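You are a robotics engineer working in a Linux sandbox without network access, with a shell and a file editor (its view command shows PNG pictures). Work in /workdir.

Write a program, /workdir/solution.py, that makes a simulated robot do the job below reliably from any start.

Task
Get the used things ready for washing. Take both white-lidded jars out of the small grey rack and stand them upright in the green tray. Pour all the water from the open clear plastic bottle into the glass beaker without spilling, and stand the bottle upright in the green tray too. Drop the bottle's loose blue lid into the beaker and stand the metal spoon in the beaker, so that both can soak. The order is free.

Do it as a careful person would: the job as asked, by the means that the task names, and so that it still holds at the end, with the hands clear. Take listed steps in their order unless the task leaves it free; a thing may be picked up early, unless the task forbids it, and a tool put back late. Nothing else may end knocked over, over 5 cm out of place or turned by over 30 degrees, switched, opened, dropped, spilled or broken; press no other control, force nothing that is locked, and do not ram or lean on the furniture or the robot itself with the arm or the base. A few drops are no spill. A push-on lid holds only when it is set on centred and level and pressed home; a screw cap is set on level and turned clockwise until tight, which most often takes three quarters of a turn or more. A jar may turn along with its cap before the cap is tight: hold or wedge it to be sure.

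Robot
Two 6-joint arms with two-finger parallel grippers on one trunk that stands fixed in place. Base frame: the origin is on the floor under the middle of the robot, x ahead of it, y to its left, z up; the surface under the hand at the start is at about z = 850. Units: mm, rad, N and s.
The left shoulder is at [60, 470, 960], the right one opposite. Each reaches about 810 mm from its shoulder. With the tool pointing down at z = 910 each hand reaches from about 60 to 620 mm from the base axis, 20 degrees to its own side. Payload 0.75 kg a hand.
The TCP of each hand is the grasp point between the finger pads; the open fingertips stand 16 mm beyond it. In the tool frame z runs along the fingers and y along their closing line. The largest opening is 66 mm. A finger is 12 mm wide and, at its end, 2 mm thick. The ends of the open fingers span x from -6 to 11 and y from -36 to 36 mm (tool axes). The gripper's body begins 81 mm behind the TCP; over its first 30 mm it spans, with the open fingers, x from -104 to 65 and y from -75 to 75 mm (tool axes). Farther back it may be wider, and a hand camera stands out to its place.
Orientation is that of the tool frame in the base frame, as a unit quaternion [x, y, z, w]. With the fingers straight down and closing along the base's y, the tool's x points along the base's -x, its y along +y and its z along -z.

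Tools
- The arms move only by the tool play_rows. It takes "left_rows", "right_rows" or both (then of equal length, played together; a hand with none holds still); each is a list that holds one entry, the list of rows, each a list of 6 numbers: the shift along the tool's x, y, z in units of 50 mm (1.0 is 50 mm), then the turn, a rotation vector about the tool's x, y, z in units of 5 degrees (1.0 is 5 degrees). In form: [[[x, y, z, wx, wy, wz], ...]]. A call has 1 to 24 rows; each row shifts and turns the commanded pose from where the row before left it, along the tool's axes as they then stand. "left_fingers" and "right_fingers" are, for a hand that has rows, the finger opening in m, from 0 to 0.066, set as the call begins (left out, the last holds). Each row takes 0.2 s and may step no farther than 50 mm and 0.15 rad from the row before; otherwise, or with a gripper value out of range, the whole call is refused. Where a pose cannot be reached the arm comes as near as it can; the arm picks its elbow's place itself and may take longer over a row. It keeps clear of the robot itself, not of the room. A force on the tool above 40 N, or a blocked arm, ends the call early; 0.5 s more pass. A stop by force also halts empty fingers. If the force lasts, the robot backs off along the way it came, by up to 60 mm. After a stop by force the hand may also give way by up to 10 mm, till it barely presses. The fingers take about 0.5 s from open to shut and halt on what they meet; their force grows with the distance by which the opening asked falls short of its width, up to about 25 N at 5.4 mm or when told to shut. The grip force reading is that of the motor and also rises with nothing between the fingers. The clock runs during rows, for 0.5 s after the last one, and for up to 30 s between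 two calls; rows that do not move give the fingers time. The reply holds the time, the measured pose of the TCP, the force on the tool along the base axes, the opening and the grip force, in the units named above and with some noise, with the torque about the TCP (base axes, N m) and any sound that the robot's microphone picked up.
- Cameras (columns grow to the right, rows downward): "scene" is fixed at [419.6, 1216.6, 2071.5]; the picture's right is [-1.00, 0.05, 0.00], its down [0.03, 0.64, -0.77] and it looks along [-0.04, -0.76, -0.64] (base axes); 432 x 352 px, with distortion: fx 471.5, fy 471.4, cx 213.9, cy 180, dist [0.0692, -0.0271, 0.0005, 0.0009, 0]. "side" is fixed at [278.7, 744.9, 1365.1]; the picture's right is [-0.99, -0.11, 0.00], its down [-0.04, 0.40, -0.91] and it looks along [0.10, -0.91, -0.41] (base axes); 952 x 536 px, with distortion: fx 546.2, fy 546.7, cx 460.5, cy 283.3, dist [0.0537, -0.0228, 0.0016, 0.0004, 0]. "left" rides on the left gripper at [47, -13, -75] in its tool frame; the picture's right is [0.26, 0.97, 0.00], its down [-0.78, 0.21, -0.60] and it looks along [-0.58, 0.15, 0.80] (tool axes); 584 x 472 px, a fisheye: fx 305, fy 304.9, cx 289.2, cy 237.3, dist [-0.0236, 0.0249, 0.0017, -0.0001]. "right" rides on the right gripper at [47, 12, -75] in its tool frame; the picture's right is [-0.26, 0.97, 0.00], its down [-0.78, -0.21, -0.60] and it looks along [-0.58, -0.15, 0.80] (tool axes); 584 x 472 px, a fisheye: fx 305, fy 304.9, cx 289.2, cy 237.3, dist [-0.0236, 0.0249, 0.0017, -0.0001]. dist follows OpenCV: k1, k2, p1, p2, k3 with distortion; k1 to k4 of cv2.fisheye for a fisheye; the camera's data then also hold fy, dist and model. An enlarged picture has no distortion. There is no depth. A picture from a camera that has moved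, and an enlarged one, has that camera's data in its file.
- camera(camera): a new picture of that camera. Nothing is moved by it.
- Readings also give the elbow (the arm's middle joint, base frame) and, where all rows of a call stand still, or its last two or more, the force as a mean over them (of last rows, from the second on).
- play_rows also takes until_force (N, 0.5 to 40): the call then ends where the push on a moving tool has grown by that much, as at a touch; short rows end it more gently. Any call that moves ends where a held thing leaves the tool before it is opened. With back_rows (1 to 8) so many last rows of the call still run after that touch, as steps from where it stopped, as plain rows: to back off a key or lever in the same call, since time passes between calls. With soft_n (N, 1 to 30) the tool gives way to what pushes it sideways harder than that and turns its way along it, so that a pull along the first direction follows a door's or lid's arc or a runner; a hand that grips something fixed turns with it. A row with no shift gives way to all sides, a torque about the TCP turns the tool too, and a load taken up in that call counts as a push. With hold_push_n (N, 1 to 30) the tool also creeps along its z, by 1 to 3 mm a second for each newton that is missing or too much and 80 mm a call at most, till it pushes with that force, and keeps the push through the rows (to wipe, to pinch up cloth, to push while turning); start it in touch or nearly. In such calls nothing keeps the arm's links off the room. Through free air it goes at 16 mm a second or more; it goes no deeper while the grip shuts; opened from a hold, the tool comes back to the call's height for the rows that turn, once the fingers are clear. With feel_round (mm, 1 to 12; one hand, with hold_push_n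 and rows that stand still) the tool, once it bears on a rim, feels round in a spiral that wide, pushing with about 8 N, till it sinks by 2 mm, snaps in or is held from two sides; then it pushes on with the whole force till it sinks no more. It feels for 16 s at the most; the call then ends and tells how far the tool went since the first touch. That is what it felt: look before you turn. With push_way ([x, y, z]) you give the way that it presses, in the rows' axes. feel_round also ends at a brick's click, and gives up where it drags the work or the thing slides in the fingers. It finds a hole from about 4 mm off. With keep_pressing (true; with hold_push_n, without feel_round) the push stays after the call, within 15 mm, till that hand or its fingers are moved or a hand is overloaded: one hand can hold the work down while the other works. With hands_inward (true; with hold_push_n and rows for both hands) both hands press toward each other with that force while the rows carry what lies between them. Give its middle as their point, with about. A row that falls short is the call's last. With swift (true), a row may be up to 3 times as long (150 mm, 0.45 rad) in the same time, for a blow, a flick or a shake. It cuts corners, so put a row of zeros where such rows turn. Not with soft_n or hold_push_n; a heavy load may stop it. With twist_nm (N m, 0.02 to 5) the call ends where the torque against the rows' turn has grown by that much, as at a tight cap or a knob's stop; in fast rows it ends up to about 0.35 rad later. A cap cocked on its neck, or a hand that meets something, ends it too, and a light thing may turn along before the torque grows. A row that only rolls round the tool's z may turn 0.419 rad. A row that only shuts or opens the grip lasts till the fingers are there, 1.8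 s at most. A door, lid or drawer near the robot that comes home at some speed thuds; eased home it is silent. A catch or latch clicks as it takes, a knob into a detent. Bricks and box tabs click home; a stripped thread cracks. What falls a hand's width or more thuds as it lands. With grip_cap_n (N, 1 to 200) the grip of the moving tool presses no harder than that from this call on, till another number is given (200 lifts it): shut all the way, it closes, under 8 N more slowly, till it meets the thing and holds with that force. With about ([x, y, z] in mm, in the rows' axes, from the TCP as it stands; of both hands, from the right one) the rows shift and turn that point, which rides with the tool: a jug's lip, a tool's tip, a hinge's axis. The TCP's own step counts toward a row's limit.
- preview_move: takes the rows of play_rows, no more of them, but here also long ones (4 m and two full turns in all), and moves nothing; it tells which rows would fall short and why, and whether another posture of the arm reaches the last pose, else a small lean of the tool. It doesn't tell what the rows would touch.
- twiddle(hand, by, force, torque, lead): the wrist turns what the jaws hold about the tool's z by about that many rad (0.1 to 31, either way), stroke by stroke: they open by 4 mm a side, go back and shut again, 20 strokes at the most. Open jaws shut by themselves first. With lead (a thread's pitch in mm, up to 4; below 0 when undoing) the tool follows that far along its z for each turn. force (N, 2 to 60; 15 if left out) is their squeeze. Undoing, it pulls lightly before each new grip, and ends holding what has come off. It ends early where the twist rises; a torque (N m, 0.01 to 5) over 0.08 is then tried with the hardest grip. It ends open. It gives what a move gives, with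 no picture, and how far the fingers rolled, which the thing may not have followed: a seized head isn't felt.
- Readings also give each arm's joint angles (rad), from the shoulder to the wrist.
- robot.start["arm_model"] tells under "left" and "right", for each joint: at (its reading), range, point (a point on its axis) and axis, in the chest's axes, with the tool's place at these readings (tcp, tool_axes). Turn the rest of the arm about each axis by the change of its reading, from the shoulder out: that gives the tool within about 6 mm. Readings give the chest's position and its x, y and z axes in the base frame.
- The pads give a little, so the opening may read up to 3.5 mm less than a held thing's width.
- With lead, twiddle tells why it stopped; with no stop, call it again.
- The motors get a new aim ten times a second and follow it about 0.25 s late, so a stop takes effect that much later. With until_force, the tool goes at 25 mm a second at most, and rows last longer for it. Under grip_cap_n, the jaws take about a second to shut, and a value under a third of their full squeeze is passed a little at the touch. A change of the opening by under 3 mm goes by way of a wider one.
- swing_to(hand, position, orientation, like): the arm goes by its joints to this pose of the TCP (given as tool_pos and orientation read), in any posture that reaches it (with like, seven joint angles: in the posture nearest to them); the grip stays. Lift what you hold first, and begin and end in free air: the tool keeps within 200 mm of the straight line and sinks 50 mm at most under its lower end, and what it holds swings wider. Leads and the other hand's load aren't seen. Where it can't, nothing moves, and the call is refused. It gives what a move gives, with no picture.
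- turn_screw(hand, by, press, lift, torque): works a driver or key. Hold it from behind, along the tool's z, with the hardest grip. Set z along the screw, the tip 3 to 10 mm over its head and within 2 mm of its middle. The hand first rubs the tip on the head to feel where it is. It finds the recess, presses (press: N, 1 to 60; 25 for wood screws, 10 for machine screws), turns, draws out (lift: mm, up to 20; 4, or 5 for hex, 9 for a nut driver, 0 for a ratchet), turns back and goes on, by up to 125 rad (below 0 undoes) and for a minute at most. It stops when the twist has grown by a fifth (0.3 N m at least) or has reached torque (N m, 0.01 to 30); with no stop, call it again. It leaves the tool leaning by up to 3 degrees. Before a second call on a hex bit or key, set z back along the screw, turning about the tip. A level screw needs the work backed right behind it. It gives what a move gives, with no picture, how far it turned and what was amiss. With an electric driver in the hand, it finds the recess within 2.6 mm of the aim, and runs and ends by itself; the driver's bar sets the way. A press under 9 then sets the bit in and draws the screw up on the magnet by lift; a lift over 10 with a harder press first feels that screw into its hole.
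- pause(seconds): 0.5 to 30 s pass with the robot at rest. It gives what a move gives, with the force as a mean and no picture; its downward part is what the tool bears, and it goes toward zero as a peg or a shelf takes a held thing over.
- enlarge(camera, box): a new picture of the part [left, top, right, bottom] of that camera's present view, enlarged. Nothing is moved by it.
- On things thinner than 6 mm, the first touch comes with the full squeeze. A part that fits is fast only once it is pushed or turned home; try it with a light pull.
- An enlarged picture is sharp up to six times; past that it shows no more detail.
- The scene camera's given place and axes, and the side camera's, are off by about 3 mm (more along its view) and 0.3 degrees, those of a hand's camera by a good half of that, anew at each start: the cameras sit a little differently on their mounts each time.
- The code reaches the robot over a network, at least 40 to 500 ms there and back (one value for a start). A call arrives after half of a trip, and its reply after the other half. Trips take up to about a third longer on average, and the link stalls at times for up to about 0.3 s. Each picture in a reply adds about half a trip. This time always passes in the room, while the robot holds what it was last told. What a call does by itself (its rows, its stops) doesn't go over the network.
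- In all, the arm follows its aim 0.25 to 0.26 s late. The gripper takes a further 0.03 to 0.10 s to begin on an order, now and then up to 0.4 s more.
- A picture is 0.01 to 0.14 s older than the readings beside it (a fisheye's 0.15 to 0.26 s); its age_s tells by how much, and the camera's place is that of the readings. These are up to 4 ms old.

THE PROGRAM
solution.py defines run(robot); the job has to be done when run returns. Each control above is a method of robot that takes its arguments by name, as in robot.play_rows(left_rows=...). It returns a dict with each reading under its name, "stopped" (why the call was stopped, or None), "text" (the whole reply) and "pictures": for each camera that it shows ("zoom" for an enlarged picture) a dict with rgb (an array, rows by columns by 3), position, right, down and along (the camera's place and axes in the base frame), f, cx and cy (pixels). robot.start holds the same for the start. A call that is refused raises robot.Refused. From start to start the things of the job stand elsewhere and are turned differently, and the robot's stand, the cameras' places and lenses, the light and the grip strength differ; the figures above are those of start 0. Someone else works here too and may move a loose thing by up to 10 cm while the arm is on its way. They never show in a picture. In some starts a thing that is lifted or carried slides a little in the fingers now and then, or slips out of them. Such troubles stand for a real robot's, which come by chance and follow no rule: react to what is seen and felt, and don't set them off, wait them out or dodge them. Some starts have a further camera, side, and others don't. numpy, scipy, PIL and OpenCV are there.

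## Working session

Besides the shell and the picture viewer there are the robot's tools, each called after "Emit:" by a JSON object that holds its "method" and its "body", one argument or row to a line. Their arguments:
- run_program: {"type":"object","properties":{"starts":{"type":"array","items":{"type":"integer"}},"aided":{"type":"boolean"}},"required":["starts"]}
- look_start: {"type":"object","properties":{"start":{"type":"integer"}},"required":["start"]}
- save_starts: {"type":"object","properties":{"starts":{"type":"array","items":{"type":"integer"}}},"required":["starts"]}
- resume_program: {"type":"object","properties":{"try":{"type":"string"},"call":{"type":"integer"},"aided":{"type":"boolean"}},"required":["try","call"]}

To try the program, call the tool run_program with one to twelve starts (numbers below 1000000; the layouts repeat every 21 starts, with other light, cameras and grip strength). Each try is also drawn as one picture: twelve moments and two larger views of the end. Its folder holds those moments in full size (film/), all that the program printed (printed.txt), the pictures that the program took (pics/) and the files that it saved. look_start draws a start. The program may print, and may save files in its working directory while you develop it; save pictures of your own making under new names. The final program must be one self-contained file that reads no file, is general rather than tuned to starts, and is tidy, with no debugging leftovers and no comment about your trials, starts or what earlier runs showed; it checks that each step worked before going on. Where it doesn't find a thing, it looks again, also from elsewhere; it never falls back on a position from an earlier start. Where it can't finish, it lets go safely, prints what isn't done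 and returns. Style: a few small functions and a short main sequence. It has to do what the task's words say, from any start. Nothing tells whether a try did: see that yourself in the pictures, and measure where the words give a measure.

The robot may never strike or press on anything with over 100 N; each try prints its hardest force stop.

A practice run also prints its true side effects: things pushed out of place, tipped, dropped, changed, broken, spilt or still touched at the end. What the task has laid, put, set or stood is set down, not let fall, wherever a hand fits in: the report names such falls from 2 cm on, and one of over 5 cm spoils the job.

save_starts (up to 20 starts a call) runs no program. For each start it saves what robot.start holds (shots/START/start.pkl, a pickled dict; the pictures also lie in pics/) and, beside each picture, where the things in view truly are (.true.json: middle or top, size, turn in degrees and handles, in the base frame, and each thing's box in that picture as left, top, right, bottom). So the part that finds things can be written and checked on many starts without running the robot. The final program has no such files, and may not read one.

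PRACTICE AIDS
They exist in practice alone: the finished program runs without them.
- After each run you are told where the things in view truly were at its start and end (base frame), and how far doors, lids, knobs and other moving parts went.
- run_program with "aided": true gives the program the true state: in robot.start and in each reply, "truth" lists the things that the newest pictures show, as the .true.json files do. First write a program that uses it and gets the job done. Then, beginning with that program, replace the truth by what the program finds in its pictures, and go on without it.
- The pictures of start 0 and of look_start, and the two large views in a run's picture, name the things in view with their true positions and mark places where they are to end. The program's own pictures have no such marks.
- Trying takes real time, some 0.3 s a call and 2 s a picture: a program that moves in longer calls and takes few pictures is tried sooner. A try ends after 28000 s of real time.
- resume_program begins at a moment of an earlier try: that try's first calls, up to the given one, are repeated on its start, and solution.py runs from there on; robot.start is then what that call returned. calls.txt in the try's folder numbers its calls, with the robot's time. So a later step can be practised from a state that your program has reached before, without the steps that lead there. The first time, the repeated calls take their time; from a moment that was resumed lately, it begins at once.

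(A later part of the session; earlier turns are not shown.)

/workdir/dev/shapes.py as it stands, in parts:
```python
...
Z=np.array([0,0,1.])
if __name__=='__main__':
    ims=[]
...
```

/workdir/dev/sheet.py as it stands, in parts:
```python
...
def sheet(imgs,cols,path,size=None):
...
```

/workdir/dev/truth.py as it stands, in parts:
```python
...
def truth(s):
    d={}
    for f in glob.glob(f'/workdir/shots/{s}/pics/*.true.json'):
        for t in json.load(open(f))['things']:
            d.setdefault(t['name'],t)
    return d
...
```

View /workdir/dev/o1.png

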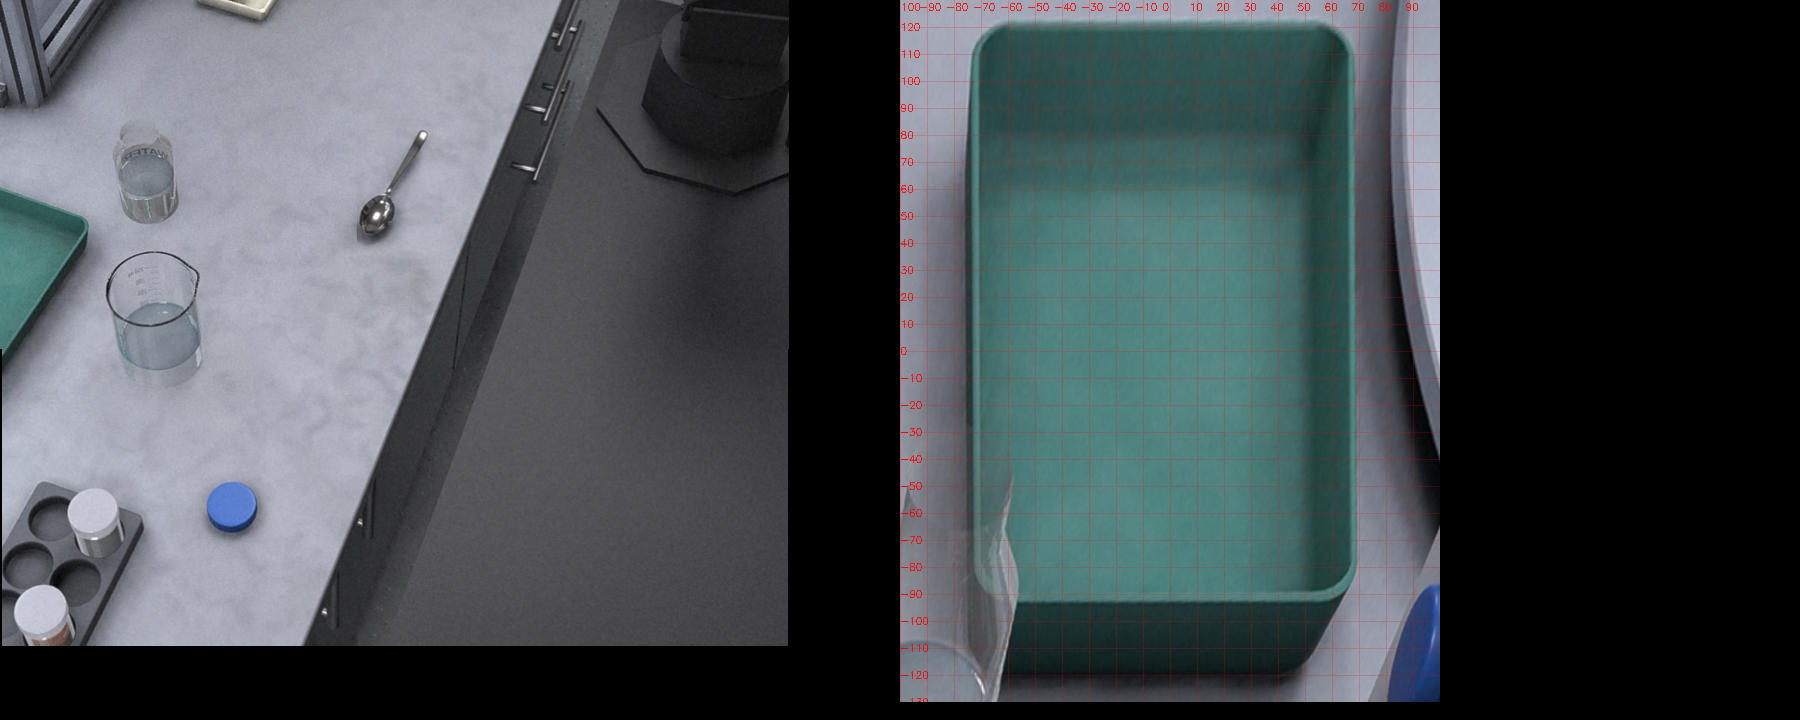

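```bash
cd /workdir/dev; cat > p1_geo.py <<'E'
"""Get the used things ready for washing.

The things are found by matching their outlines in the pictures. Each arm is calibrated against
them with its hand camera, and every grasp, pour and set-down is chosen from many candidates by
reach and clearance. Units: mm and rad, in the base frame; poses are 4 x 4 matrices.
"""
import cv2
import numpy as np
from scipy.optimize import least_squares
from scipy.spatial.transform import Rotation

X, Y, Z = np.eye(3)
DEG = np.pi / 180
BENCH = 850.0
WORK_AREA = np.array([[235.0, -520.0], [690.0, 380.0]])


class Failed(Exception):
    """A step did not work."""


# ---------------------------------------------------------------------------------- geometry

def shift(offset):
    offset = np.asarray(offset, float)
    pose = np.broadcast_to(np.eye(4), offset.shape[:-1] + (4, 4)).copy()
    pose[..., :3, 3] = offset
    return pose


def turn(axis, angle=1.0):
    vector = np.asarray(angle, float)[..., None] * axis
    pose = shift(np.zeros_like(vector))
    matrices = Rotation.from_rotvec(np.nan_to_num(vector).reshape(-1, 3)).as_matrix()
    pose[..., :3, :3] = matrices.reshape(vector.shape + (3,))
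    return pose


def inverse(pose):
    return np.linalg.inv(pose)


def origin(pose):
    return pose[..., :3, 3]


def rotation_vector(pose):
    return Rotation.from_matrix(pose[..., :3, :3]).as_rotvec()


def placed(pose, points):
    """The points (n x 3) of a body that has this pose."""
    return points @ np.swapaxes(pose[..., :3, :3], -1, -2) + origin(pose)[..., None, :]


def length(vectors):
    return np.linalg.norm(vectors, axis=-1)


def bearing(vectors):
    return np.arctan2(vectors[..., 1], vectors[..., 0])


def wrap(angle):
    return (angle + np.pi) % (2 * np.pi) - np.pi


def grid(*ranges):
    """All combinations of the values, one in a row."""
    return np.stack(np.meshgrid(*ranges, indexing="ij"), -1).reshape(-1, len(ranges)).astype(float)


def attitude(heading, pitch, roll=0.0):
    """The hand points along the heading and down by the pitch; at roll 0 its camera is below."""
    return turn(Z, heading) @ turn(Y, np.pi / 2 + pitch) @ turn(Z, roll)


def straight(start, end, count=12):
    """Poses on the straight way from start to end."""
    part = np.linspace(0, 1, count)
    spin = turn(rotation_vector(end @ inverse(start)), part) @ shift(-origin(start)) @ start
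    return shift(origin(start) + np.outer(part, origin(end) - origin(start))) @ spin


E
cat > p4_arm.py <<'E'
# -------------------------------------------------------------------------------------- arms

UPPER_ARM, FOREARM, TOOL = np.array([59.6, 0.0, 300.0]), 300.0, 199.8
# Spread of an arm's errors: joint zeros, sag, tilt and shift of its foot, place of its camera.
ERROR_SPREAD = np.r_[DEG * np.array([1.5, 1.2, 1.2, 4, 1.5, 3, 0.6, 0.6, 1.2, 1.2]), 8, 8, 6, 1.5, 1.5, 2]
# By how much a joint's aim has to lead it against friction, going down and going up.
FRICTION = np.array([[-0.003, -0.030, -0.011, -0.005, -0.008, -0.005],
                     [0.003, 0.009, 0.007, 0.005, 0.003, 0.007]])


class Arm:
    """One arm. Joint angles are those that its motors read, poses are where the hand truly is."""

    def __init__(self, robot, name):
        model = robot.start["arm_model"][name]
        self.robot, self.name = robot, name
        self.shoulder = np.add(model["point"][1], robot.start["chest position"])
        self.mirror = np.sign(model["axis"][0][2])
        self.limits = np.delete(model["range"], 2, 0).T
        self.errors = np.zeros(len(ERROR_SPREAD))
        self.extra_friction = np.zeros((2, 6))
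        self.read(robot.start)
        self.aim = self.joints

    def read(self, reply):
        self.joints = np.delete(reply[f"{self.name}_joint angles"], 2)
        self.width = reply[f"{self.name}_width"]

    def links(self, q):
        """Poses of the elbow and of the tool for an arm without errors."""
        m = self.mirror
        elbow = (shift(self.shoulder) @ turn(Z, m * q[..., 0]) @ turn(Y, q[..., 1])
                 @ shift(UPPER_ARM) @ turn(Y, q[..., 2]))
        wrist = turn(Z, m * q[..., 3]) @ turn(Y, q[..., 4]) @ turn(Z, m * q[..., 5])
        return elbow, elbow @ shift(FOREARM * Z) @ wrist @ shift(TOOL * Z)

    @staticmethod
    def load(q):
        """Gravity's torque on the shoulder and on the elbow, about 1 at a usual reach."""
        lean = q[..., 1] + q[..., 2]
        elbow = np.sin(lean) + 0.23 * np.sin(lean + q[..., 4] * np.cos(q[..., 3]))
        return np.stack([0.86 * np.sin(q[..., 1] + 0.2) + 0.6 * elbow, elbow], -1)

    def offsets(self, q, errors):
        sag = np.zeros(np.shape(q))
        sag[..., 1:3] = self.load(q) * errors[6:8]
        return errors[:6] + sag

    def foot(self, errors):
        return shift(self.shoulder + errors[10:13]) @ turn(np.r_[errors[8:10], 0]) @ shift(-self.shoulder)

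    def pose(self, q=None, errors=None):
        q = self.joints if q is None else q
        errors = self.errors if errors is None else errors
        return self.foot(errors) @ self.links(q + self.offsets(q, errors))[1]

    def camera_pose(self, q, mount, errors):
        return self.pose(q, errors) @ shift(errors[13:16]) @ mount

    def solve(self, pose, flip):
        """Joint angles for the pose, with the wrist bent down (flip 1) or up (-1); NaN if too far."""
        pose = inverse(self.foot(self.errors)) @ pose
        wrist = origin(pose) - TOOL * pose[..., :3, 2] - self.shoulder
        upper, crank = length(UPPER_ARM), np.arctan2(UPPER_ARM[0], UPPER_ARM[2])
        cosine = (length(wrist) ** 2 - upper ** 2 - FOREARM ** 2) / (2 * upper * FOREARM)
        bend = np.arccos(np.where(np.abs(cosine) < 1, cosine, np.nan))
        lean = (np.arctan2(length(wrist[..., :2]), wrist[..., 2])
                - np.arctan2(FOREARM * np.sin(bend), upper + FOREARM * np.cos(bend)))
        rest = turn(Y, -lean - bend) @ turn(Z, -bearing(wrist)) @ pose
        q = np.stack([self.mirror * bearing(wrist), lean - crank, bend + crank,
                      self.mirror * np.arctan2(flip * rest[..., 1, 2], flip * rest[..., 0, 2]),
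                      flip * np.arccos(np.clip(rest[..., 2, 2], -1, 1)),
                      self.mirror * np.arctan2(flip * rest[..., 2, 1], -flip * rest[..., 2, 0])], -1)
        return wrap(q - self.offsets(q, self.errors))

    def friction(self, q):
        lead = FRICTION.copy()
        lead[0, 1] *= max(self.load(q)[0], 0.3)
        return lead + self.extra_friction

    def timed(self, path, speed):
        """One set of joint angles for each row, starting and ending softly."""
        tools = self.links(path)[1]
        steps = inverse(tools[:-1]) @ tools[1:]
        rows = np.max([length(origin(steps)) / 32, length(rotation_vector(steps)) / 0.1,
                       np.abs(np.diff(path, axis=0)).max(1) / 0.14], 0) / speed
        rows = np.r_[0, np.cumsum(rows)]
        count = int(rows[-1]) + 3
        pace = np.cumsum(np.minimum(np.minimum(np.arange(count), np.arange(count)[::-1]) + 1, 3))
        return np.stack([np.interp(pace / pace[-1] * rows[-1], rows, joint) for joint in path.T], -1)

    def play(self, aims, **options):
        """Command the joint angles row by row; returns why the robot stopped, if it did."""
        for first in range(0, len(aims), 24):
            part = aims[first:first + 24]
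            tools = self.links(np.vstack([self.aim, part]))[1]
            steps = inverse(tools[:-1]) @ tools[1:]
            rows = np.hstack([origin(steps) / 50, rotation_vector(steps) / (5 * DEG)])
            reply = self.robot.play_rows(**{f"{self.name}_rows": [rows.tolist()]}, **options)
            self.read(reply)
            self.aim = self.joints if reply["stopped"] else part[-1]
            if reply["stopped"]:
                return reply["stopped"]
        return None

    def follow(self, path, speed=1.0, **options):
        """Go through the joint angles, with each joint's aim leading it by its friction."""
        start, way = self.joints, np.zeros(6, int)
        lead, last, aims = self.aim - start, start, []
        wanted = lead.copy()
        path = self.timed(np.vstack([start, path]), speed)
        for q in np.vstack([path, path[-1]]):
            moving = np.abs(q - last) > 0.002
            way = np.where(moving, np.sign(q - last), way)
            last = np.where(moving, q, last)
            down, up = self.friction(q)
            wanted = np.where(way > 0, up, np.where(way < 0, down, wanted))
            lead = lead + np.clip(wanted - lead, -0.015, 0.015)
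            aims.append(q + lead)
        stopped = self.play(np.array(aims), **options)
        if not stopped:
            miss = np.clip(path[-1] - self.joints, -0.01, 0.01)
            self.extra_friction += 0.7 * miss * [way < 0, way > 0]
        return stopped

    def settle(self, q, tolerance=1.5, tries=3):
        """Correct what friction has left of the way to the joint angles."""
        for _ in range(tries):
            if length(origin(self.pose(q) - self.pose())) < tolerance:
                break
            self.follow(q[None])


E
cat > p2_view.py <<'E'
def scene_picture(robot, points, detail):
    """The part of the scene camera's view that holds the points, put together from enlargements."""
    camera = robot.start["pictures"]["scene"]
    size = np.array(camera["rgb"].shape[1::-1])
    zoom = np.clip(length(points.mean(0) - camera["position"]) / camera["f"] / detail, 1, 6)
    pixels = to_pixels(camera, placed(inverse(camera_frame(camera)), points))
    tile = np.round(size / zoom)
    low = np.clip(pixels.min(0) - 4, 0, size - tile)
    high = np.clip(pixels.max(0) + 4 - tile, low, size - tile)
    counts = np.ceil((high - low) / (0.92 * tile)).astype(int) + 1
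    corners = grid(*[np.linspace(*span) for span in zip(low, high, counts)]).round()
    parts = [robot.enlarge(camera="scene", box=[int(v) for v in (*corner, *(corner + tile))])["pictures"]["zoom"]
             for corner in corners]
    focal = parts[0]["f"]
    centres = np.array([[part["cx"], part["cy"]] for part in parts]) * [[focal / part["f"]] for part in parts]
    places = centres.max(0) - centres
    rgb = np.zeros((*(places.max(0) + size).astype(int)[::-1], 3), np.uint8)
    for part, (left, top) in zip(parts, places):
        scale = focal / part["f"]
        cv2.warpAffine(part["rgb"], np.array([[scale, 0, left], [0, scale, top]]), rgb.shape[1::-1], rgb,
                       cv2.INTER_CUBIC, cv2.BORDER_TRANSPARENT)
    return dict(parts[0], rgb=rgb, cx=centres[:, 0].max(), cy=centres[:, 1].max())


def camera_frame(camera):
    frame = shift(camera["position"])
    frame[:3, :3] = np.array([camera["right"], camera["down"], camera["along"]]).T
    return frame


def to_pixels(camera, points):
    """Where points, given in the camera's own frame, lie in its picture."""
    flat, depth = points[..., :2], points[..., 2]
    radius = np.hypot(flat[..., 0], flat[..., 1]) + 1e-6
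    fisheye = camera.get("model") == "fisheye"
    spread = np.arctan2(radius, depth) if fisheye else radius / np.maximum(depth, 1e-3)
    if "dist" in camera:
        k = camera["dist"]
        spread = spread * np.polyval([*(k[3::-1] if fisheye else k[1::-1]), 1], spread * spread)
    return flat * (camera["f"] * spread / radius)[..., None] + [camera["cx"], camera["cy"]]


E
cat > collect.py <<'E'
import pickle
def run(robot):
    tr={t['name']:t for t in robot.start['truth']}
    A={h:Arm(robot,h) for h in ('left','right')}; out={'looks':[]}
    def go(a,T,tag=''):
        q=a.solve(T,1)
        if np.isnan(q).any() or (q<a.limits[0]).any() or (q>a.limits[1]).any(): print('no ik',tag); return False
        s=a.follow(np.linspace(a.joints,q,20)); e=[(origin(a.pose())-origin(T)).round(1).tolist()]; dq=((a.joints-q)*1000).round()
        if tag:
            for _ in range(3):
                if length(origin(a.pose())-origin(T))<1.5: break
                a.follow(q[None]); e.append((origin(a.pose())-origin(T)).round(1).tolist())
        print(a.name[0],tag,s,dq.astype(int).tolist(),e); return True
    def at(a,p,pitch,back=0):
        p=np.array(p,float); return shift(p)@attitude(bearing(p-a.shoulder),pitch*DEG)@shift(-back*Z)
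    park={h:at(a,[110,720*np.sign(a.shoulder[1]),1100],90) for h,a in A.items()}
    for h,a in A.items(): go(a,park[h])
    out['scene']=scene_picture(robot,grid(*WORK_AREA.T,[BENCH,BENCH+100]),1.0)
    out['truth']=robot.camera(camera='scene')['truth']
    c=lambda n:np.array(tr[n].get('centre',tr[n].get('top')))
    for n in out['truth']: tr.setdefault(n['name'],n)
    def look(a,T,tag):
        if go(a,T,tag):
            r=robot.camera(camera=a.name); out['looks'].append(dict(h=a.name,tag=tag,q=a.joints,cam=r['pictures'][a.name],truth=r['truth']))
            for n in r['truth']: tr[n['name']]=n
    a=A['left']; j=np.r_[c('water bottle lid')[:2]+[81,100],BENCH]
    look(a,at(a,j+[-30,-20,0],85,270),'s1'); look(a,at(a,j+[60,-60,0],55,300),'s2')
    look(a,at(a,j+[0,-40,43],55,90),'jar'); go(a,at(a,j+[-60,0,250],80))
    look(a,at(a,c('water bottle lid'),85,110),'lid'); go(a,at(a,j+[-60,0,250],80)); go(a,park['left'])
    a=A['right']; m=(c('rinse water bottle')+c('lab beaker')+c('powder spoon'))/3; m[2]=BENCH; m[0]=min(m[0],430)
    look(a,at(a,m,80,270),'s1'); look(a,at(a,m+[40,60,0],55,300),'s2')
    look(a,at(a,c('powder spoon'),75,110),'spoon'); go(a,at(a,m+[-50,0,250],75))
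    look(a,at(a,c('rinse water bottle')+[0,0,55],38,110),'bottle')
    pickle.dump(out,open('log.pkl','wb'))
E
cat p1_geo.py p2_view.py p4_arm.py collect.py > ../solution.py; python3 - <<'E'
import sys; sys.path.insert(0,'/workdir')
from solution import *; from truth import start
class R: pass
r=R(); r.start=start(5)
for h in ('left','right'):
    a=Arm(r,h); print(origin(a.pose()),r.start[h+'_tool_pos']); a.errors=np.random.randn(16)*ERROR_SPREAD
    print(a.solve(a.pose(),1)-a.joints, a.timed(np.linspace(a.joints,a.joints+.5,20),1).shape)
E
```

```text
[ 255.0700703   139.02347142 1191.91787421] [254.9, 139.0, 1191.8]
[ 2.22044605e-16 -3.44723108e-04 -3.50317434e-05  0.00000000e+00
  4.44089210e-16  2.22044605e-16] (19, 6)
[ 262.4595677  -124.91656061 1191.82898169] [262.3, -125.2, 1192.0]
[ 0.00000000e+00  6.63022064e-05 -1.13342983e-04  0.00000000e+00
 -1.33226763e-15  8.88178420e-16] (19, 6)
```

Emit:
{"method": "run_program", "body": {
  "starts": [1,4],
  "aided": true
}}

```text
start 1: the program ran to its end; ended at 78 s after 52 calls; force stops 0; side effects: none; picture: runs/006_start1/film.png
truly, at the start (base frame, mm): rinse water bottle middle [538.0, -228.0, 897.0], turned -179.0 degrees; lab beaker middle [407.0, 11.0, 897.0], turned 14.0 degrees; jar tray top [563.0, -72.0, 854.0], turned -79.0 degrees; slurry jar middle [451.0, 230.0, 878.0], turned -90.0 degrees; sample jar middle [451.0, 150.0, 878.0], turned -50.0 degrees; water bottle lid middle [370.0, 90.0, 855.0], turned -90.0 degrees; powder spoon middle [384.0, -237.0, 857.0], turned 124.0 degrees; ethanol pump middle [645.0, 500.0, 1046.0], slid to -0.0 (shut 0.0, open 20.0); jar lid middle [451.0, 230.0, 901.0], turned -90.0 degrees; ethanol dispenser middle [621.0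, 500.0, 936.0], turned -90.0 degrees; jar lid middle [451.0, 150.0, 901.0], turned -50.0 degrees
truly, at the end (base frame, mm): rinse water bottle middle [538.0, -228.0, 897.0], turned -179.0 degrees; lab beaker middle [407.0, 11.0, 897.0], turned 14.0 degrees; jar tray top [563.0, -72.0, 854.0], turned -79.0 degrees; slurry jar middle [451.0, 230.0, 878.0], turned -90.0 degrees; sample jar middle [451.0, 150.0, 878.0], turned -50.0 degrees; water bottle lid middle [370.0, 90.0, 855.0], turned -90.0 degrees; powder spoon middle [384.0, -237.0, 857.0], turned 124.0 degrees; back button middle [652.0, -325.0, 1018.0], slid to -0.0 (shut 0.0, open 4.0); next button middle [652.0, -380.0, 1018.0], slid to -0.0 (shut 0.0, open 4.0); cell light switch middle [647.0, -435.0, 1016.0], turned to 90.0 degrees (shut 0.0, open 90.0); crucible middle [583.0, -445.0, 872.0], turned -90.0 degrees; jar tray middle [563.0, -72.0, 864.0], turned -79.0 degrees; firing tray middle [585.0, -470.0, 857.0], turned -92.0 degrees; emergency stop button middle [630.0, -490.0, 1093.0], slid to 0.0 (shut 0.0, open 8.0); cell power switch middle [648.0, -490.0, 1016.0], turned to 90.0 degrees (shut 0.0, open 90.0); crucible middle [583.0, -490.0, 872.0], turned -53.0 degrees
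truly, parts that move: ethanol pump slides from 0 (shut) to 20 (open) mm: -0 at the start, -0 to -0 on the way, -0 at the end; lab balance tare button slides from 0 (shut) to 2 (open) mm: -0 at the start, -0 to -0 on the way, -0 at the end; mixer time dial turns from 0 (shut) to 90 (open) degrees: 0 at the start, 0 to 0 on the way, 0 at the end; mixer start button slides from 0 (shut) to 4 (open) mm: -0 at the start, -0 to -0 on the way, -0 at the end; mixer hood turns from 0 (shut) to 80 (open) degrees: -0 at the start, -0 to -0 on the way, -0 at the end; mixer cup turns from 0 (shut) to 360 (open) degrees: -0 at the start, -0 to -0 on the way, -0 at the end; lab balance side door slides from 0 (shut) to 108 (open) mm: 0 at the start, 0 to 0 on the way, 0 at the end; back button slides from 0 (shut) to 4 (open) mm: -0 at the start, -0 to -0 on the way, -0 at the end
l  None [-11, 11, 1, 9, 1, -9] [[-0.7, 1.3, -3.0]]
r  None [-16, 19, 14, 16, -6, -16] [[-0.6, -1.7, -8.9]]
l s1 None [3, 9, -1, -10, 1, 7] [[1.4, -0.4, -3.9], [-1.5, -0.9, 3.5], [-0.4, -1.9, 2.3], [0.3, -2.7, -2.0]]
l s2 None [7, 3, 4, -5, 3, 12] [[-1.9, -1.2, -2.9], [1.0, -0.5, 3.4], [-0.8, 1.8, -1.0], [-0.4, -0.5, 0.4]]
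l jar None [-3, -3, 4, -9, 1, 7] [[0.7, 2.6, -0.2], [-0.1, 1.2, -1.7], [1.3, 0.5, -0.7], [1.0, -1.1, 3.8]]
l  None [5, 1, 4, 3, -2, -5] [[-1.8, -2.3, -1.8]]
l lid None [-3, 4, -2, 3, -2, 3] [[1.4, -0.2, -1.2], [-0.2, 2.0, -2.0], [-0.2, 0.5, -1.0]]
l  None [-7, 0, -11, -2, 1, 0] [[3.3, 1.5, 3.5]]
l  None [-15, -3, 11, 21, -10, -7] [[0.3, -0.3, -2.3]]
r s1 None [-2, -9, 9, 0, -4, 7] [[-0.7, -1.9, 1.5], [1.0, 1.0, 0.2]]
r s2 None [-4, -11, -8, 7, 12, -9] [[-1.4, -1.8, 6.1], [-0.6, 0.5, -0.5]]
r spoon None [3, -4, 4, 0, -3, -5] [[-1.3, 0.5, 0.3]]
r  None [2, 6, -5, -7, 4, 5] [[1.1, 0.1, -0.9]]
r bottle None [-1, 1, -7, 51, 4, -38] [[0.3, 2.5, 1.9], [-0.7, 1.0, 1.4], [-0.2, 0.1, -1.6], [-1.2, -1.0, -3.4]]

start 4: the program ran to its end; ended at 78 s after 48 calls; force stops 0; side effects: none; picture: runs/006_start4/film.png
truly, at the start (base frame, mm): rinse water bottle middle [525.0, -202.0, 897.0], turned -112.0 degrees; lab beaker middle [310.0, -52.0, 897.0], turned 94.0 degrees; jar tray top [596.0, 31.0, 854.0], turned -104.0 degrees; slurry jar middle [401.0, 180.0, 878.0], turned -90.0 degrees; sample jar middle [401.0, 100.0, 878.0], turned -50.0 degrees; water bottle lid middle [320.0, 40.0, 855.0], turned -90.0 degrees; powder spoon middle [301.0, -184.0, 857.0], turned -62.0 degrees; emergency stop button middle [580.0, -540.0, 1093.0], slid to 0.0 (shut 0.0, open 8.0); ethanol pump middle [595.0, 450.0, 1046.0], slid to -0.0 (shut 0.0, open 20.0); cell light switch middle [597.0, -485.0, 1016.0], turned to 90.0 degrees (shut 0.0, open 90.0); next button middle [602.0, -430.0, 1018.0], slid to -0.0 (shut 0.0, open 4.0); cell power switch middle [598.0, -540.0, 1016.0], turned to 90.0 degrees (shut 0.0, open 90.0); back button middle [602.0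, -375.0, 1018.0], slid to -0.0 (shut 0.0, open 4.0); crucible middle [533.0, -495.0, 872.0], turned -90.0 degrees; crucible middle [533.0, -540.0, 872.0], turned -53.0 degrees; ethanol dispenser middle [571.0, 450.0, 936.0], turned -90.0 degrees
truly, at the end (base frame, mm): rinse water bottle middle [525.0, -202.0, 897.0], turned -112.0 degrees; lab beaker middle [310.0, -52.0, 897.0], turned 94.0 degrees; jar tray top [596.0, 31.0, 854.0], turned -104.0 degrees; slurry jar middle [401.0, 180.0, 878.0], turned -90.0 degrees; sample jar middle [401.0, 100.0, 878.0], turned -50.0 degrees; water bottle lid middle [320.0, 40.0, 855.0], turned -90.0 degrees; powder spoon middle [301.0, -184.0, 857.0], turned -62.0 degrees; back button middle [602.0, -375.0, 1018.0], slid to -0.0 (shut 0.0, open 4.0); next button middle [602.0, -430.0, 1018.0], slid to -0.0 (shut 0.0, open 4.0); cell light switch middle [597.0, -485.0, 1016.0], turned to 90.0 degrees (shut 0.0, open 90.0); crucible middle [533.0, -495.0, 872.0], turned -90.0 degrees; cell power switch middle [598.0, -540.0, 1016.0], turned to 90.0 degrees (shut 0.0, open 90.0); emergency stop button middle [580.0, -540.0, 1093.0], slid to 0.0 (shut 0.0, open 8.0); firing tray middle [535.0, -520.0, 857.0], turned -92.0 degrees; jar tray middle [596.0, 31.0, 864.0], turned -104.0 degrees; crucible middle [533.0, -540.0, 872.0], turned -53.0 degrees
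truly, parts that move: emergency stop button slides from 0 (shut) to 8 (open) mm: 0 at the start, 0 to 0 on the way, 0 at the end; ethanol pump slides from 0 (shut) to 20 (open) mm: -0 at the start, -0 to -0 on the way, -0 at the end; cell light switch turns from 0 (shut) to 90 (open) degrees: 90 at the start, 90 to 90 on the way, 90 at the end; next button slides from 0 (shut) to 4 (open) mm: -0 at the start, -0 to -0 on the way, -0 at the end; cell power switch turns from 0 (shut) to 90 (open) degrees: 90 at the start, 90 to 90 on the way, 90 at the end; back button slides from 0 (shut) to 4 (open) mm: -0 at the start, -0 to -0 on the way, -0 at the end; lab balance tare button slides from 0 (shut) to 2 (open) mm: -0 at the start, -0 to -0 on the way, -0 at the end; mixer hood turns from 0 (shut) to 80 (open) degrees: -0 at the start, -0 to -0 on the way, -0 at the end
l  None [-9, 15, 8, 12, -5, -7] [[0.6, 1.8, -6.1]]
r  None [-11, 19, 10, 10, -10, -10] [[-0.2, -3.0, -7.8]]
l s1 None [6, 3, 7, -16, -1, 12] [[0.3, 0.5, -3.3], [-1.6, -2.0, -0.5], [-0.9, -2.0, 0.6], [0.2, 0.5, 0.4]]
l s2 None [0, -2, -1, -3, 6, 2] [[-0.5, 1.3, 0.5], [1.2, -0.0, -1.4], [0.3, 0.3, -1.4]]
l jar None [-2, 3, 3, -9, 0, 10] [[0.8, 1.8, -2.2], [-0.5, 0.3, 1.1]]
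l  None [1, 2, -2, 7, -2, -5] [[-0.7, -1.8, -0.1]]
l lid None [-4, 8, -9, -9, 10, 2] [[3.3, 1.6, -1.3], [1.3, -0.2, -2.7], [-0.6, -0.9, -3.4], [-2.0, 1.4, 0.3]]
l  None [1, 1, -2, 2, 5, -3] [[-0.9, -0.0, 0.1]]
l  None [-9, 1, 6, 23, -3, -7] [[2.3, -0.6, -1.9]]
r s1 None [9, 10, -7, -14, 6, 14] [[0.4, 1.7, -1.8], [-1.8, 4.4, -0.4], [-1.3, 1.1, -0.5], [0.3, 0.4, 0.0]]
r s2 None [0, -3, 3, -5, 3, 10] [[-0.4, -1.4, -0.6], [0.0, -0.5, 0.1]]
r spoon None [-12, 2, 1, 3, -4, -12] [[3.1, -1.9, -0.6], [1.2, -1.9, -1.9], [-1.4, -0.2, -1.3], [-0.3, -0.8, -0.6]]
r  None [2, -2, 7, 2, 1, 2] [[-2.1, -0.3, -1.3]]
r bottle None [2, 2, -2, -23, 4, 17] [[0.3, -0.1, -0.3]]
```

```bash
cd /workdir/dev; python3 - <<'E'
import pickle; from sheet import sheet; import cv2, numpy as np
A=pickle.load(open('../runs/006_start1/log.pkl','rb')); B=pickle.load(open('../runs/006_start4/log.pkl','rb'))
print(A['scene']['rgb'].shape,B['scene']['rgb'].shape)
top=[cv2.resize(x['scene']['rgb'],None,fx=.6,fy=.6,interpolation=cv2.INTER_AREA) for x in (A,B)]
sheet(top,2,'o1.png')
sheet([l['cam']['rgb'] for l in B['looks']],4,'o2.png',(438,354))
E
```

```text
(693, 851, 3) (623, 833, 3)
```

View /workdir/dev/o1.png

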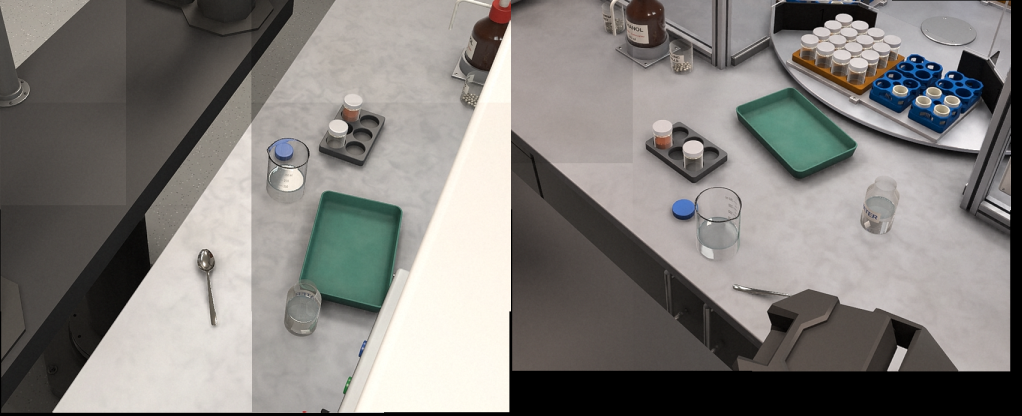

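View /workdir/dev/o2.png

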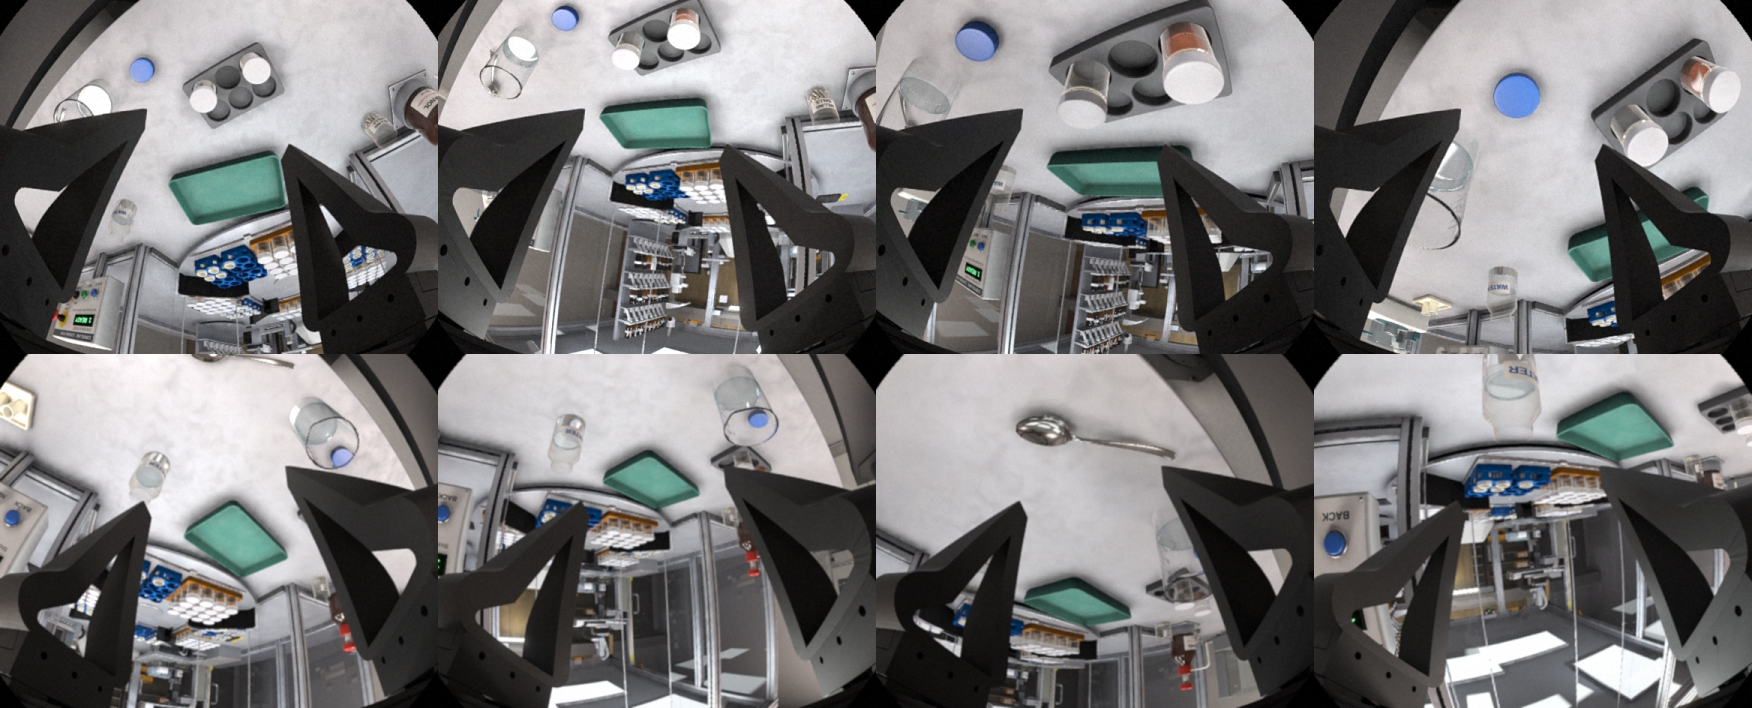

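```bash
cd /workdir/dev; cat > p2_view.py <<'E'
# ---------------------------------------------------------------------------------- pictures

def camera_frame(camera):
    frame = shift(camera["position"])
    frame[:3, :3] = np.array([camera["right"], camera["down"], camera["along"]]).T
    return frame


def to_pixels(camera, points):
    """Where points, given in the camera's own frame, lie in its picture."""
    flat, depth = points[..., :2], points[..., 2]
    radius = np.hypot(flat[..., 0], flat[..., 1]) + 1e-6
    fisheye = camera.get("model") == "fisheye"
    spread = np.arctan2(radius, depth) if fisheye else radius / np.maximum(depth, 1e-3)
    if "dist" in camera:
        k = camera["dist"]
        spread = spread * np.polyval([*(k[3::-1] if fisheye else k[1::-1]), 1], spread * spread)
    return flat * (camera["f"] * spread / radius)[..., None] + [camera["cx"], camera["cy"]]


def sample(image, pixels):
    """The image's values at the pixels (m x n x 2), zero outside."""
    return cv2.remap(image, np.clip(pixels, -9, 9999).astype(np.float32), None, cv2.INTER_LINEAR)


def layers(rgb):
    """Colour, thin edges (cosine and sine of twice their direction) and a layer of ones."""
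    smooth = np.log(cv2.GaussianBlur(rgb.astype(np.float32), (0, 0), 1.0) + 40)
    slope = cv2.Sobel(smooth, -1, 1, 0) + 1j * cv2.Sobel(smooth, -1, 0, 1)
    doubled = (slope ** 2).sum(2)
    energy = np.abs(doubled) + 1e-9
    across = np.sqrt(doubled / energy)
    across, here = np.dstack([across.real, across.imag]), np.dstack(np.indices(energy.shape)[::-1])
    crest = (energy >= sample(energy, here + across)) & (energy > sample(energy, here - across))
    grain = np.percentile(energy[(smooth.mean(2) >= np.median(smooth.mean(2))) & (rgb.min(2) < 250)], 40)
    edges = crest * doubled / (energy + max(12 * grain, 0.004))
    return np.dstack([rgb, edges.real, edges.imag, np.ones(energy.shape)]).astype(np.float32)


class View:
    """A picture, the pose of its camera, and the edges in it."""

    def __init__(self, camera, stack):
        self.camera, self.frame = camera, camera_frame(camera)
        self.colour, self.edges, self.clear = (np.ascontiguousarray(part) for part in np.dsplit(stack, [3, 5]))

    def pixels(self, points):
        return to_pixels(self.camera, placed(inverse(self.frame), points))

    def grain(self, point):
        """The size of a pixel at the point."""
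        return length(point - origin(self.frame)) / self.camera["f"]

    def match(self, kind, poses, blur):
        """How well the outline of such a thing fits the edges at each pose, from 0 to 1."""
        sigma = max(blur / self.grain(origin(poses).mean(0)), 0.9)
        edges = cv2.GaussianBlur(self.edges, (0, 0), sigma) * (2.5 * sigma)
        points, ahead = kind.outline
        scores = []
        for part in np.array_split(inverse(self.frame) @ poses, len(poses) // 4000 + 1):
            pixels = to_pixels(self.camera, placed(part, points))
            along = (to_pixels(self.camera, placed(part, ahead)) - pixels) @ [1, 1j]
            fit = -(sample(edges, pixels) @ [1, 1j] * along.conj() / (along + 1e-9)).real
            clear = sample(self.clear, pixels)
            score = (np.clip(fit, -0.5, 1) * clear).mean(1) / np.maximum(clear.mean(1), 0.75)
            if kind.tint:
                pixels = to_pixels(self.camera, placed(part, kind.skin))
                clear = sample(self.clear, pixels)
                tinted = (kind.tint(*np.moveaxis(sample(self.colour, pixels), -1, 0)) * clear).sum(1)
                score *= np.minimum(tinted / (0.6 * clear.sum(1) + 0.5), 1)
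            scores.append(score)
        return np.concatenate(scores)


def scene_view(robot, points, detail):
    """The part of the scene camera's view that holds the points, put together from enlargements."""
    camera = robot.start["pictures"]["scene"]
    size = np.array(camera["rgb"].shape[1::-1])
    zoom = np.clip(length(points.mean(0) - camera["position"]) / camera["f"] / detail, 1, 6)
    pixels = to_pixels(camera, placed(inverse(camera_frame(camera)), points))
    tile = np.round(size / zoom)
    low = np.clip(pixels.min(0) - 4, 0, size - tile)
    high = np.clip(pixels.max(0) + 4 - tile, low, size - tile)
    counts = np.ceil((high - low) / (0.92 * tile)).astype(int) + 1
    corners = grid(*[np.linspace(*span) for span in zip(low, high, counts)]).round()
    parts = [robot.enlarge(camera="scene", box=[int(v) for v in (*corner, *(corner + tile))])["pictures"]["zoom"]
             for corner in corners]
    scales = np.array([parts[0]["f"] / part["f"] for part in parts])
    centres = np.array([[part["cx"], part["cy"]] for part in parts]) * scales[:, None]
    places = centres.max(0) - centres
    width, height = (places.max(0) + size).astype(int)
    stack = np.zeros((height, width, 6), np.float32)
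    for part, scale, (left, top) in zip(parts, scales, places):
        moved = cv2.warpAffine(layers(part["rgb"]), np.array([[scale, 0, left], [0, scale, top]]), (width, height))
        stack = np.where(moved[..., 5:] > 0.99, moved, stack)
    return View(dict(parts[0], cx=centres[:, 0].max(), cy=centres[:, 1].max()), stack)


E
cat > p3_things.py <<'E'
# ------------------------------------------------------------------------------------ things

def strokes(*lines):
    """Points every few millimetres on the lines, and points just ahead of them."""
    lines = [np.array(line, float) for line in lines]
    points = np.vstack([(line[1:] + line[:-1]) / 2 for line in lines])
    steps = np.vstack([np.diff(line, axis=0) for line in lines])
    return points, points + 0.3 * steps / length(steps)[:, None]


def ring(radius, height, count, span=360, centre=(0, 0), squash=1.0):
    """A level arc; x points to the camera, so that a half ring is the near one."""
    angles = np.linspace(-span / 2, span / 2, count + 1) * DEG
    return np.c_[centre[0] + radius * np.cos(angles), centre[1] + squash * radius * np.sin(angles),
                 np.full(count + 1, height)]


def sides(start, end, count):
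    """A line and its mirror image."""
    line = np.linspace(start, end, count + 1)
    return line, line * [1, -1, 1]


def border(long, wide, height, count, corner):
    """The straight parts of a rounded rectangle."""
    return (*sides((corner - long, wide, height), (long - corner, wide, height), count * 3 // 2),
            *(np.linspace((x, corner - wide, height), (x, wide - corner, height), count + 1) for x in (-long, long)))


class Kind:
    """What a thing looks like and how much room it takes. Its origin is the middle of its foot."""

    def __init__(self, size, lines, headings=0, skin=None, tint=None, enough=0.4):
        self.size = np.array(size, float)      # half length, half width, height
        self.outline = strokes(*lines)
        self.headings = headings               # through how many degrees it looks different
        self.skin, self.tint = skin, tint      # points on it, and a test of their colour
        self.enough = enough                   # the match at which it counts as seen
        self.middle = self.outline[0].mean(0)


BOTTLE = Kind((25.5, 25.5, 94), [ring(25, 1.5, 12, 170), ring(24, 38, 16), ring(16.3, 94, 10),
                                 *sides((0, 25.3, 4), (0, 25.3, 68), 12), *sides((-3, 24, 73), (-3, 17, 84), 3)])
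BEAKER = Kind((36, 36, 95), [ring(34.7, 94, 36), ring(33.5, 1, 6, 150), *sides((0, 33.7, 4), (0, 33.7, 88), 9)])
JAR = Kind((18.3, 18.3, 52), [ring(17.7, 51.5, 24), ring(18, 43, 8, 160), *sides((0, 16.7, 18), (0, 17.2, 50), 4)],
           skin=ring(10, 52, 5), tint=lambda r, g, b: (r > 0.72 * g) & (r > 0.7 * b) & (g > 110))
LID = Kind((19, 19, 11), [ring(18.6, 10.6, 20), ring(19, 0.5, 10, 170)],
           skin=ring(11, 11, 5), tint=lambda r, g, b: (b > 1.3 * r) & (b > 1.15 * g))
SPOON = Kind((70, 15, 14), [ring(22, 7, 18, 320, (48, 0), 0.65), *sides((-68, 4.5, 11), (22, 2.2, 10), 10)], 360)
TRAY = Kind((105, 70, 25), border(104, 69, 24.5, 8, 14), 180,
            skin=grid((-80, -40, 0, 40, 80), (-45, 0, 45), [20]), tint=lambda r, g, b: (g > 1.2 * r) & (g > b))
RACK = Kind((64, 44, 16), [*border(64, 44, 16, 4, 6), *(ring(17.5, 16, 6, 360, c) for c in grid((-40, 0, 40), (-19, 19)))], 180,
            skin=grid((-58, -20, 20, 58), (-38, 0, 38), [16]), tint=lambda r, g, b: r + g + b < 390)


def search(view, kind, guess, reach, depth=0.0, swivel=np.pi):
    """The pose within reach of the guess where such a thing fits best, and how well it fits.

    It is looked for at the guess's height or, with a depth, that far along the line of sight too.
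    """
    step = np.clip(reach.max() / 6, 2.0, 5.0 if kind.headings else 3.0)
    sight = placed(guess, kind.middle[None])[0] - origin(view.frame)
    sight = attitude(bearing(sight), -np.arcsin(sight[2] / length(sight)))[:3, :3].T
    axes = np.c_[sight * [[1], [1], [3]] if depth else np.eye(3)[:2], np.zeros(3 if depth else 2)]
    spans = [*reach, depth / 3][:len(axes)]
    if kind.headings:
        axes = np.vstack([axes, [0, 0, 0, 1.6 / kind.size[0]]])
        spans.append(min(swivel, kind.headings * DEG / 2) / axes[-1, 3])
    seeds = np.r_[origin(guess), bearing(guess[:3, 0])] + grid(
        *[np.linspace(-span, span, int(2 * span / step) // 2 * 2 + 3) for span in spans]) @ axes
    for keep in (150, 40, 10, 3, 1):
        facing = seeds[:, 3] if kind.headings else bearing(origin(view.frame) - seeds[:, :3])
        poses = shift(seeds[:, :3]) @ turn(Z, facing)
        scores = view.match(kind, poses, max(0.6 * step, 0.6))
        best = np.argsort(-scores)[:keep]
        step /= 2
        seeds = np.unique((seeds[best, None] + step * grid(*[(-1, 0, 1)] * len(axes)) @ axes).reshape(-1, 4).round(4), axis=0)
    return poses[best[0]], scores[best[0]]


E
cat > tv.py <<'E'
import sys,time,pickle; from truth import *; from sheet import sheet
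exec(''.join(open(f'/workdir/dev/{n}.py').read() for n in ['p1_geo','p2_view','p3_things','p4_arm']))
np.set_printoptions(suppress=True,linewidth=200,precision=1)
KN={'rinse water bottle':BOTTLE,'lab beaker':BEAKER,'jar tray':TRAY,'slurry jar':JAR,'sample jar':JAR,'water bottle lid':LID,'powder spoon':SPOON,'rack':RACK}
def tposes(s):
    T=truth(s if s<40 else s%21); T['rack']=dict(centre=np.array(T['sample jar']['centre'])+[19,40,0],yaw=90); out={}
    for n,k in KN.items():
        t=T[n]; c=np.array(t.get('centre',t.get('top')),float); a=t['yaw']*DEG; c[2]=BENCH+(4 if k is JAR else 0)
        if k is BEAKER: c[:2]-=2*np.array([np.cos(a),np.sin(a)])
        out[n]=shift(c)@turn(Z,a)
    return out
def paint(im,view,kind,pose,col,k=1):
    for a,b in zip(*[view.pixels(placed(pose,p)) for p in kind.outline]):
        d=(b-a)/(length(b-a)+1e-9)*1.5; cv2.line(im,tuple(((a-d+.5)*k*16-8).astype(int).clip(-99999,99999).tolist()),tuple(((a+d+.5)*k*16-8).astype(int).clip(-99999,99999).tolist()),col,1,cv2.LINE_AA,4)
def edgeim(v):
    e=v.edges@[1,1j]; return cv2.cvtColor(np.dstack([(np.angle(e)%(2*np.pi))*90/np.pi,np.full(e.shape,200),np.abs(e).clip(0,1)*255]).astype(np.uint8),cv2.COLOR_HSV2RGB)
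if __name__=='__main__':
    ims=[]
    for s in (1,4):
        O=pickle.load(open(f'../runs/006_start{s}/log.pkl','rb')); v=View(O['scene'],layers(O['scene']['rgb'])); T=tposes(s); im=O['scene']['rgb'].copy()
        for n,k in KN.items():
            t=time.time(); P,sc=search(v,k,shift([*WORK_AREA.mean(0),origin(T[n])[2]]),np.diff(WORK_AREA,axis=0)[0]/2)
            print(s,n,'%.2f'%sc,origin(P)-origin(T[n]),'%.0f'%(wrap(bearing(P[:3,0])-bearing(T[n][:3,0]))/DEG),'%.1fs'%(time.time()-t)); paint(im,v,k,P,(255,0,0))
        ims+=[im,edgeim(v)]
    sheet(ims,2,'o1.png')
E
python3 tv.py
```

```text
1 rinse water bottle 0.57 [6.4 0.8 0. ] 104 0.4s
1 lab beaker 0.78 [10.3 -1.4  0. ] -85 0.3s
1 jar tray 0.80 [4.6 1.1 0. ] -1 3.9s
1 slurry jar 0.69 [  6.3 -80.4   0. ] 14 0.2s
1 sample jar 0.69 [ 6.3 -0.4  0. ] -26 0.2s
1 water bottle lid 0.67 [ 7.2 -0.9  0. ] 20 0.2s
1 powder spoon 0.67 [5.9 0.1 0. ] -0 3.7s
1 rack 0.41 [ 5.5 -4.4  0. ] 0 3.0s
4 rinse water bottle 0.52 [-3.  -0.6  0. ] -44 0.4s
4 lab beaker 0.70 [-2.5  4.3  0. ] 130 0.3s
4 jar tray 0.90 [-3.7 -0.2  0. ] -180 3.9s
4 slurry jar 0.64 [-4.  -1.2  0. ] -39 0.2s
4 sample jar 0.64 [-4.  78.8  0. ] -79 0.2s
4 water bottle lid 0.87 [-4.2 -0.8  0. ] -41 0.2s
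4 powder spoon 0.58 [225.2 248.1   0. ] 136 3.8s
4 rack 0.43 [-5.1 -4.8  0. ] 180 2.9s
```

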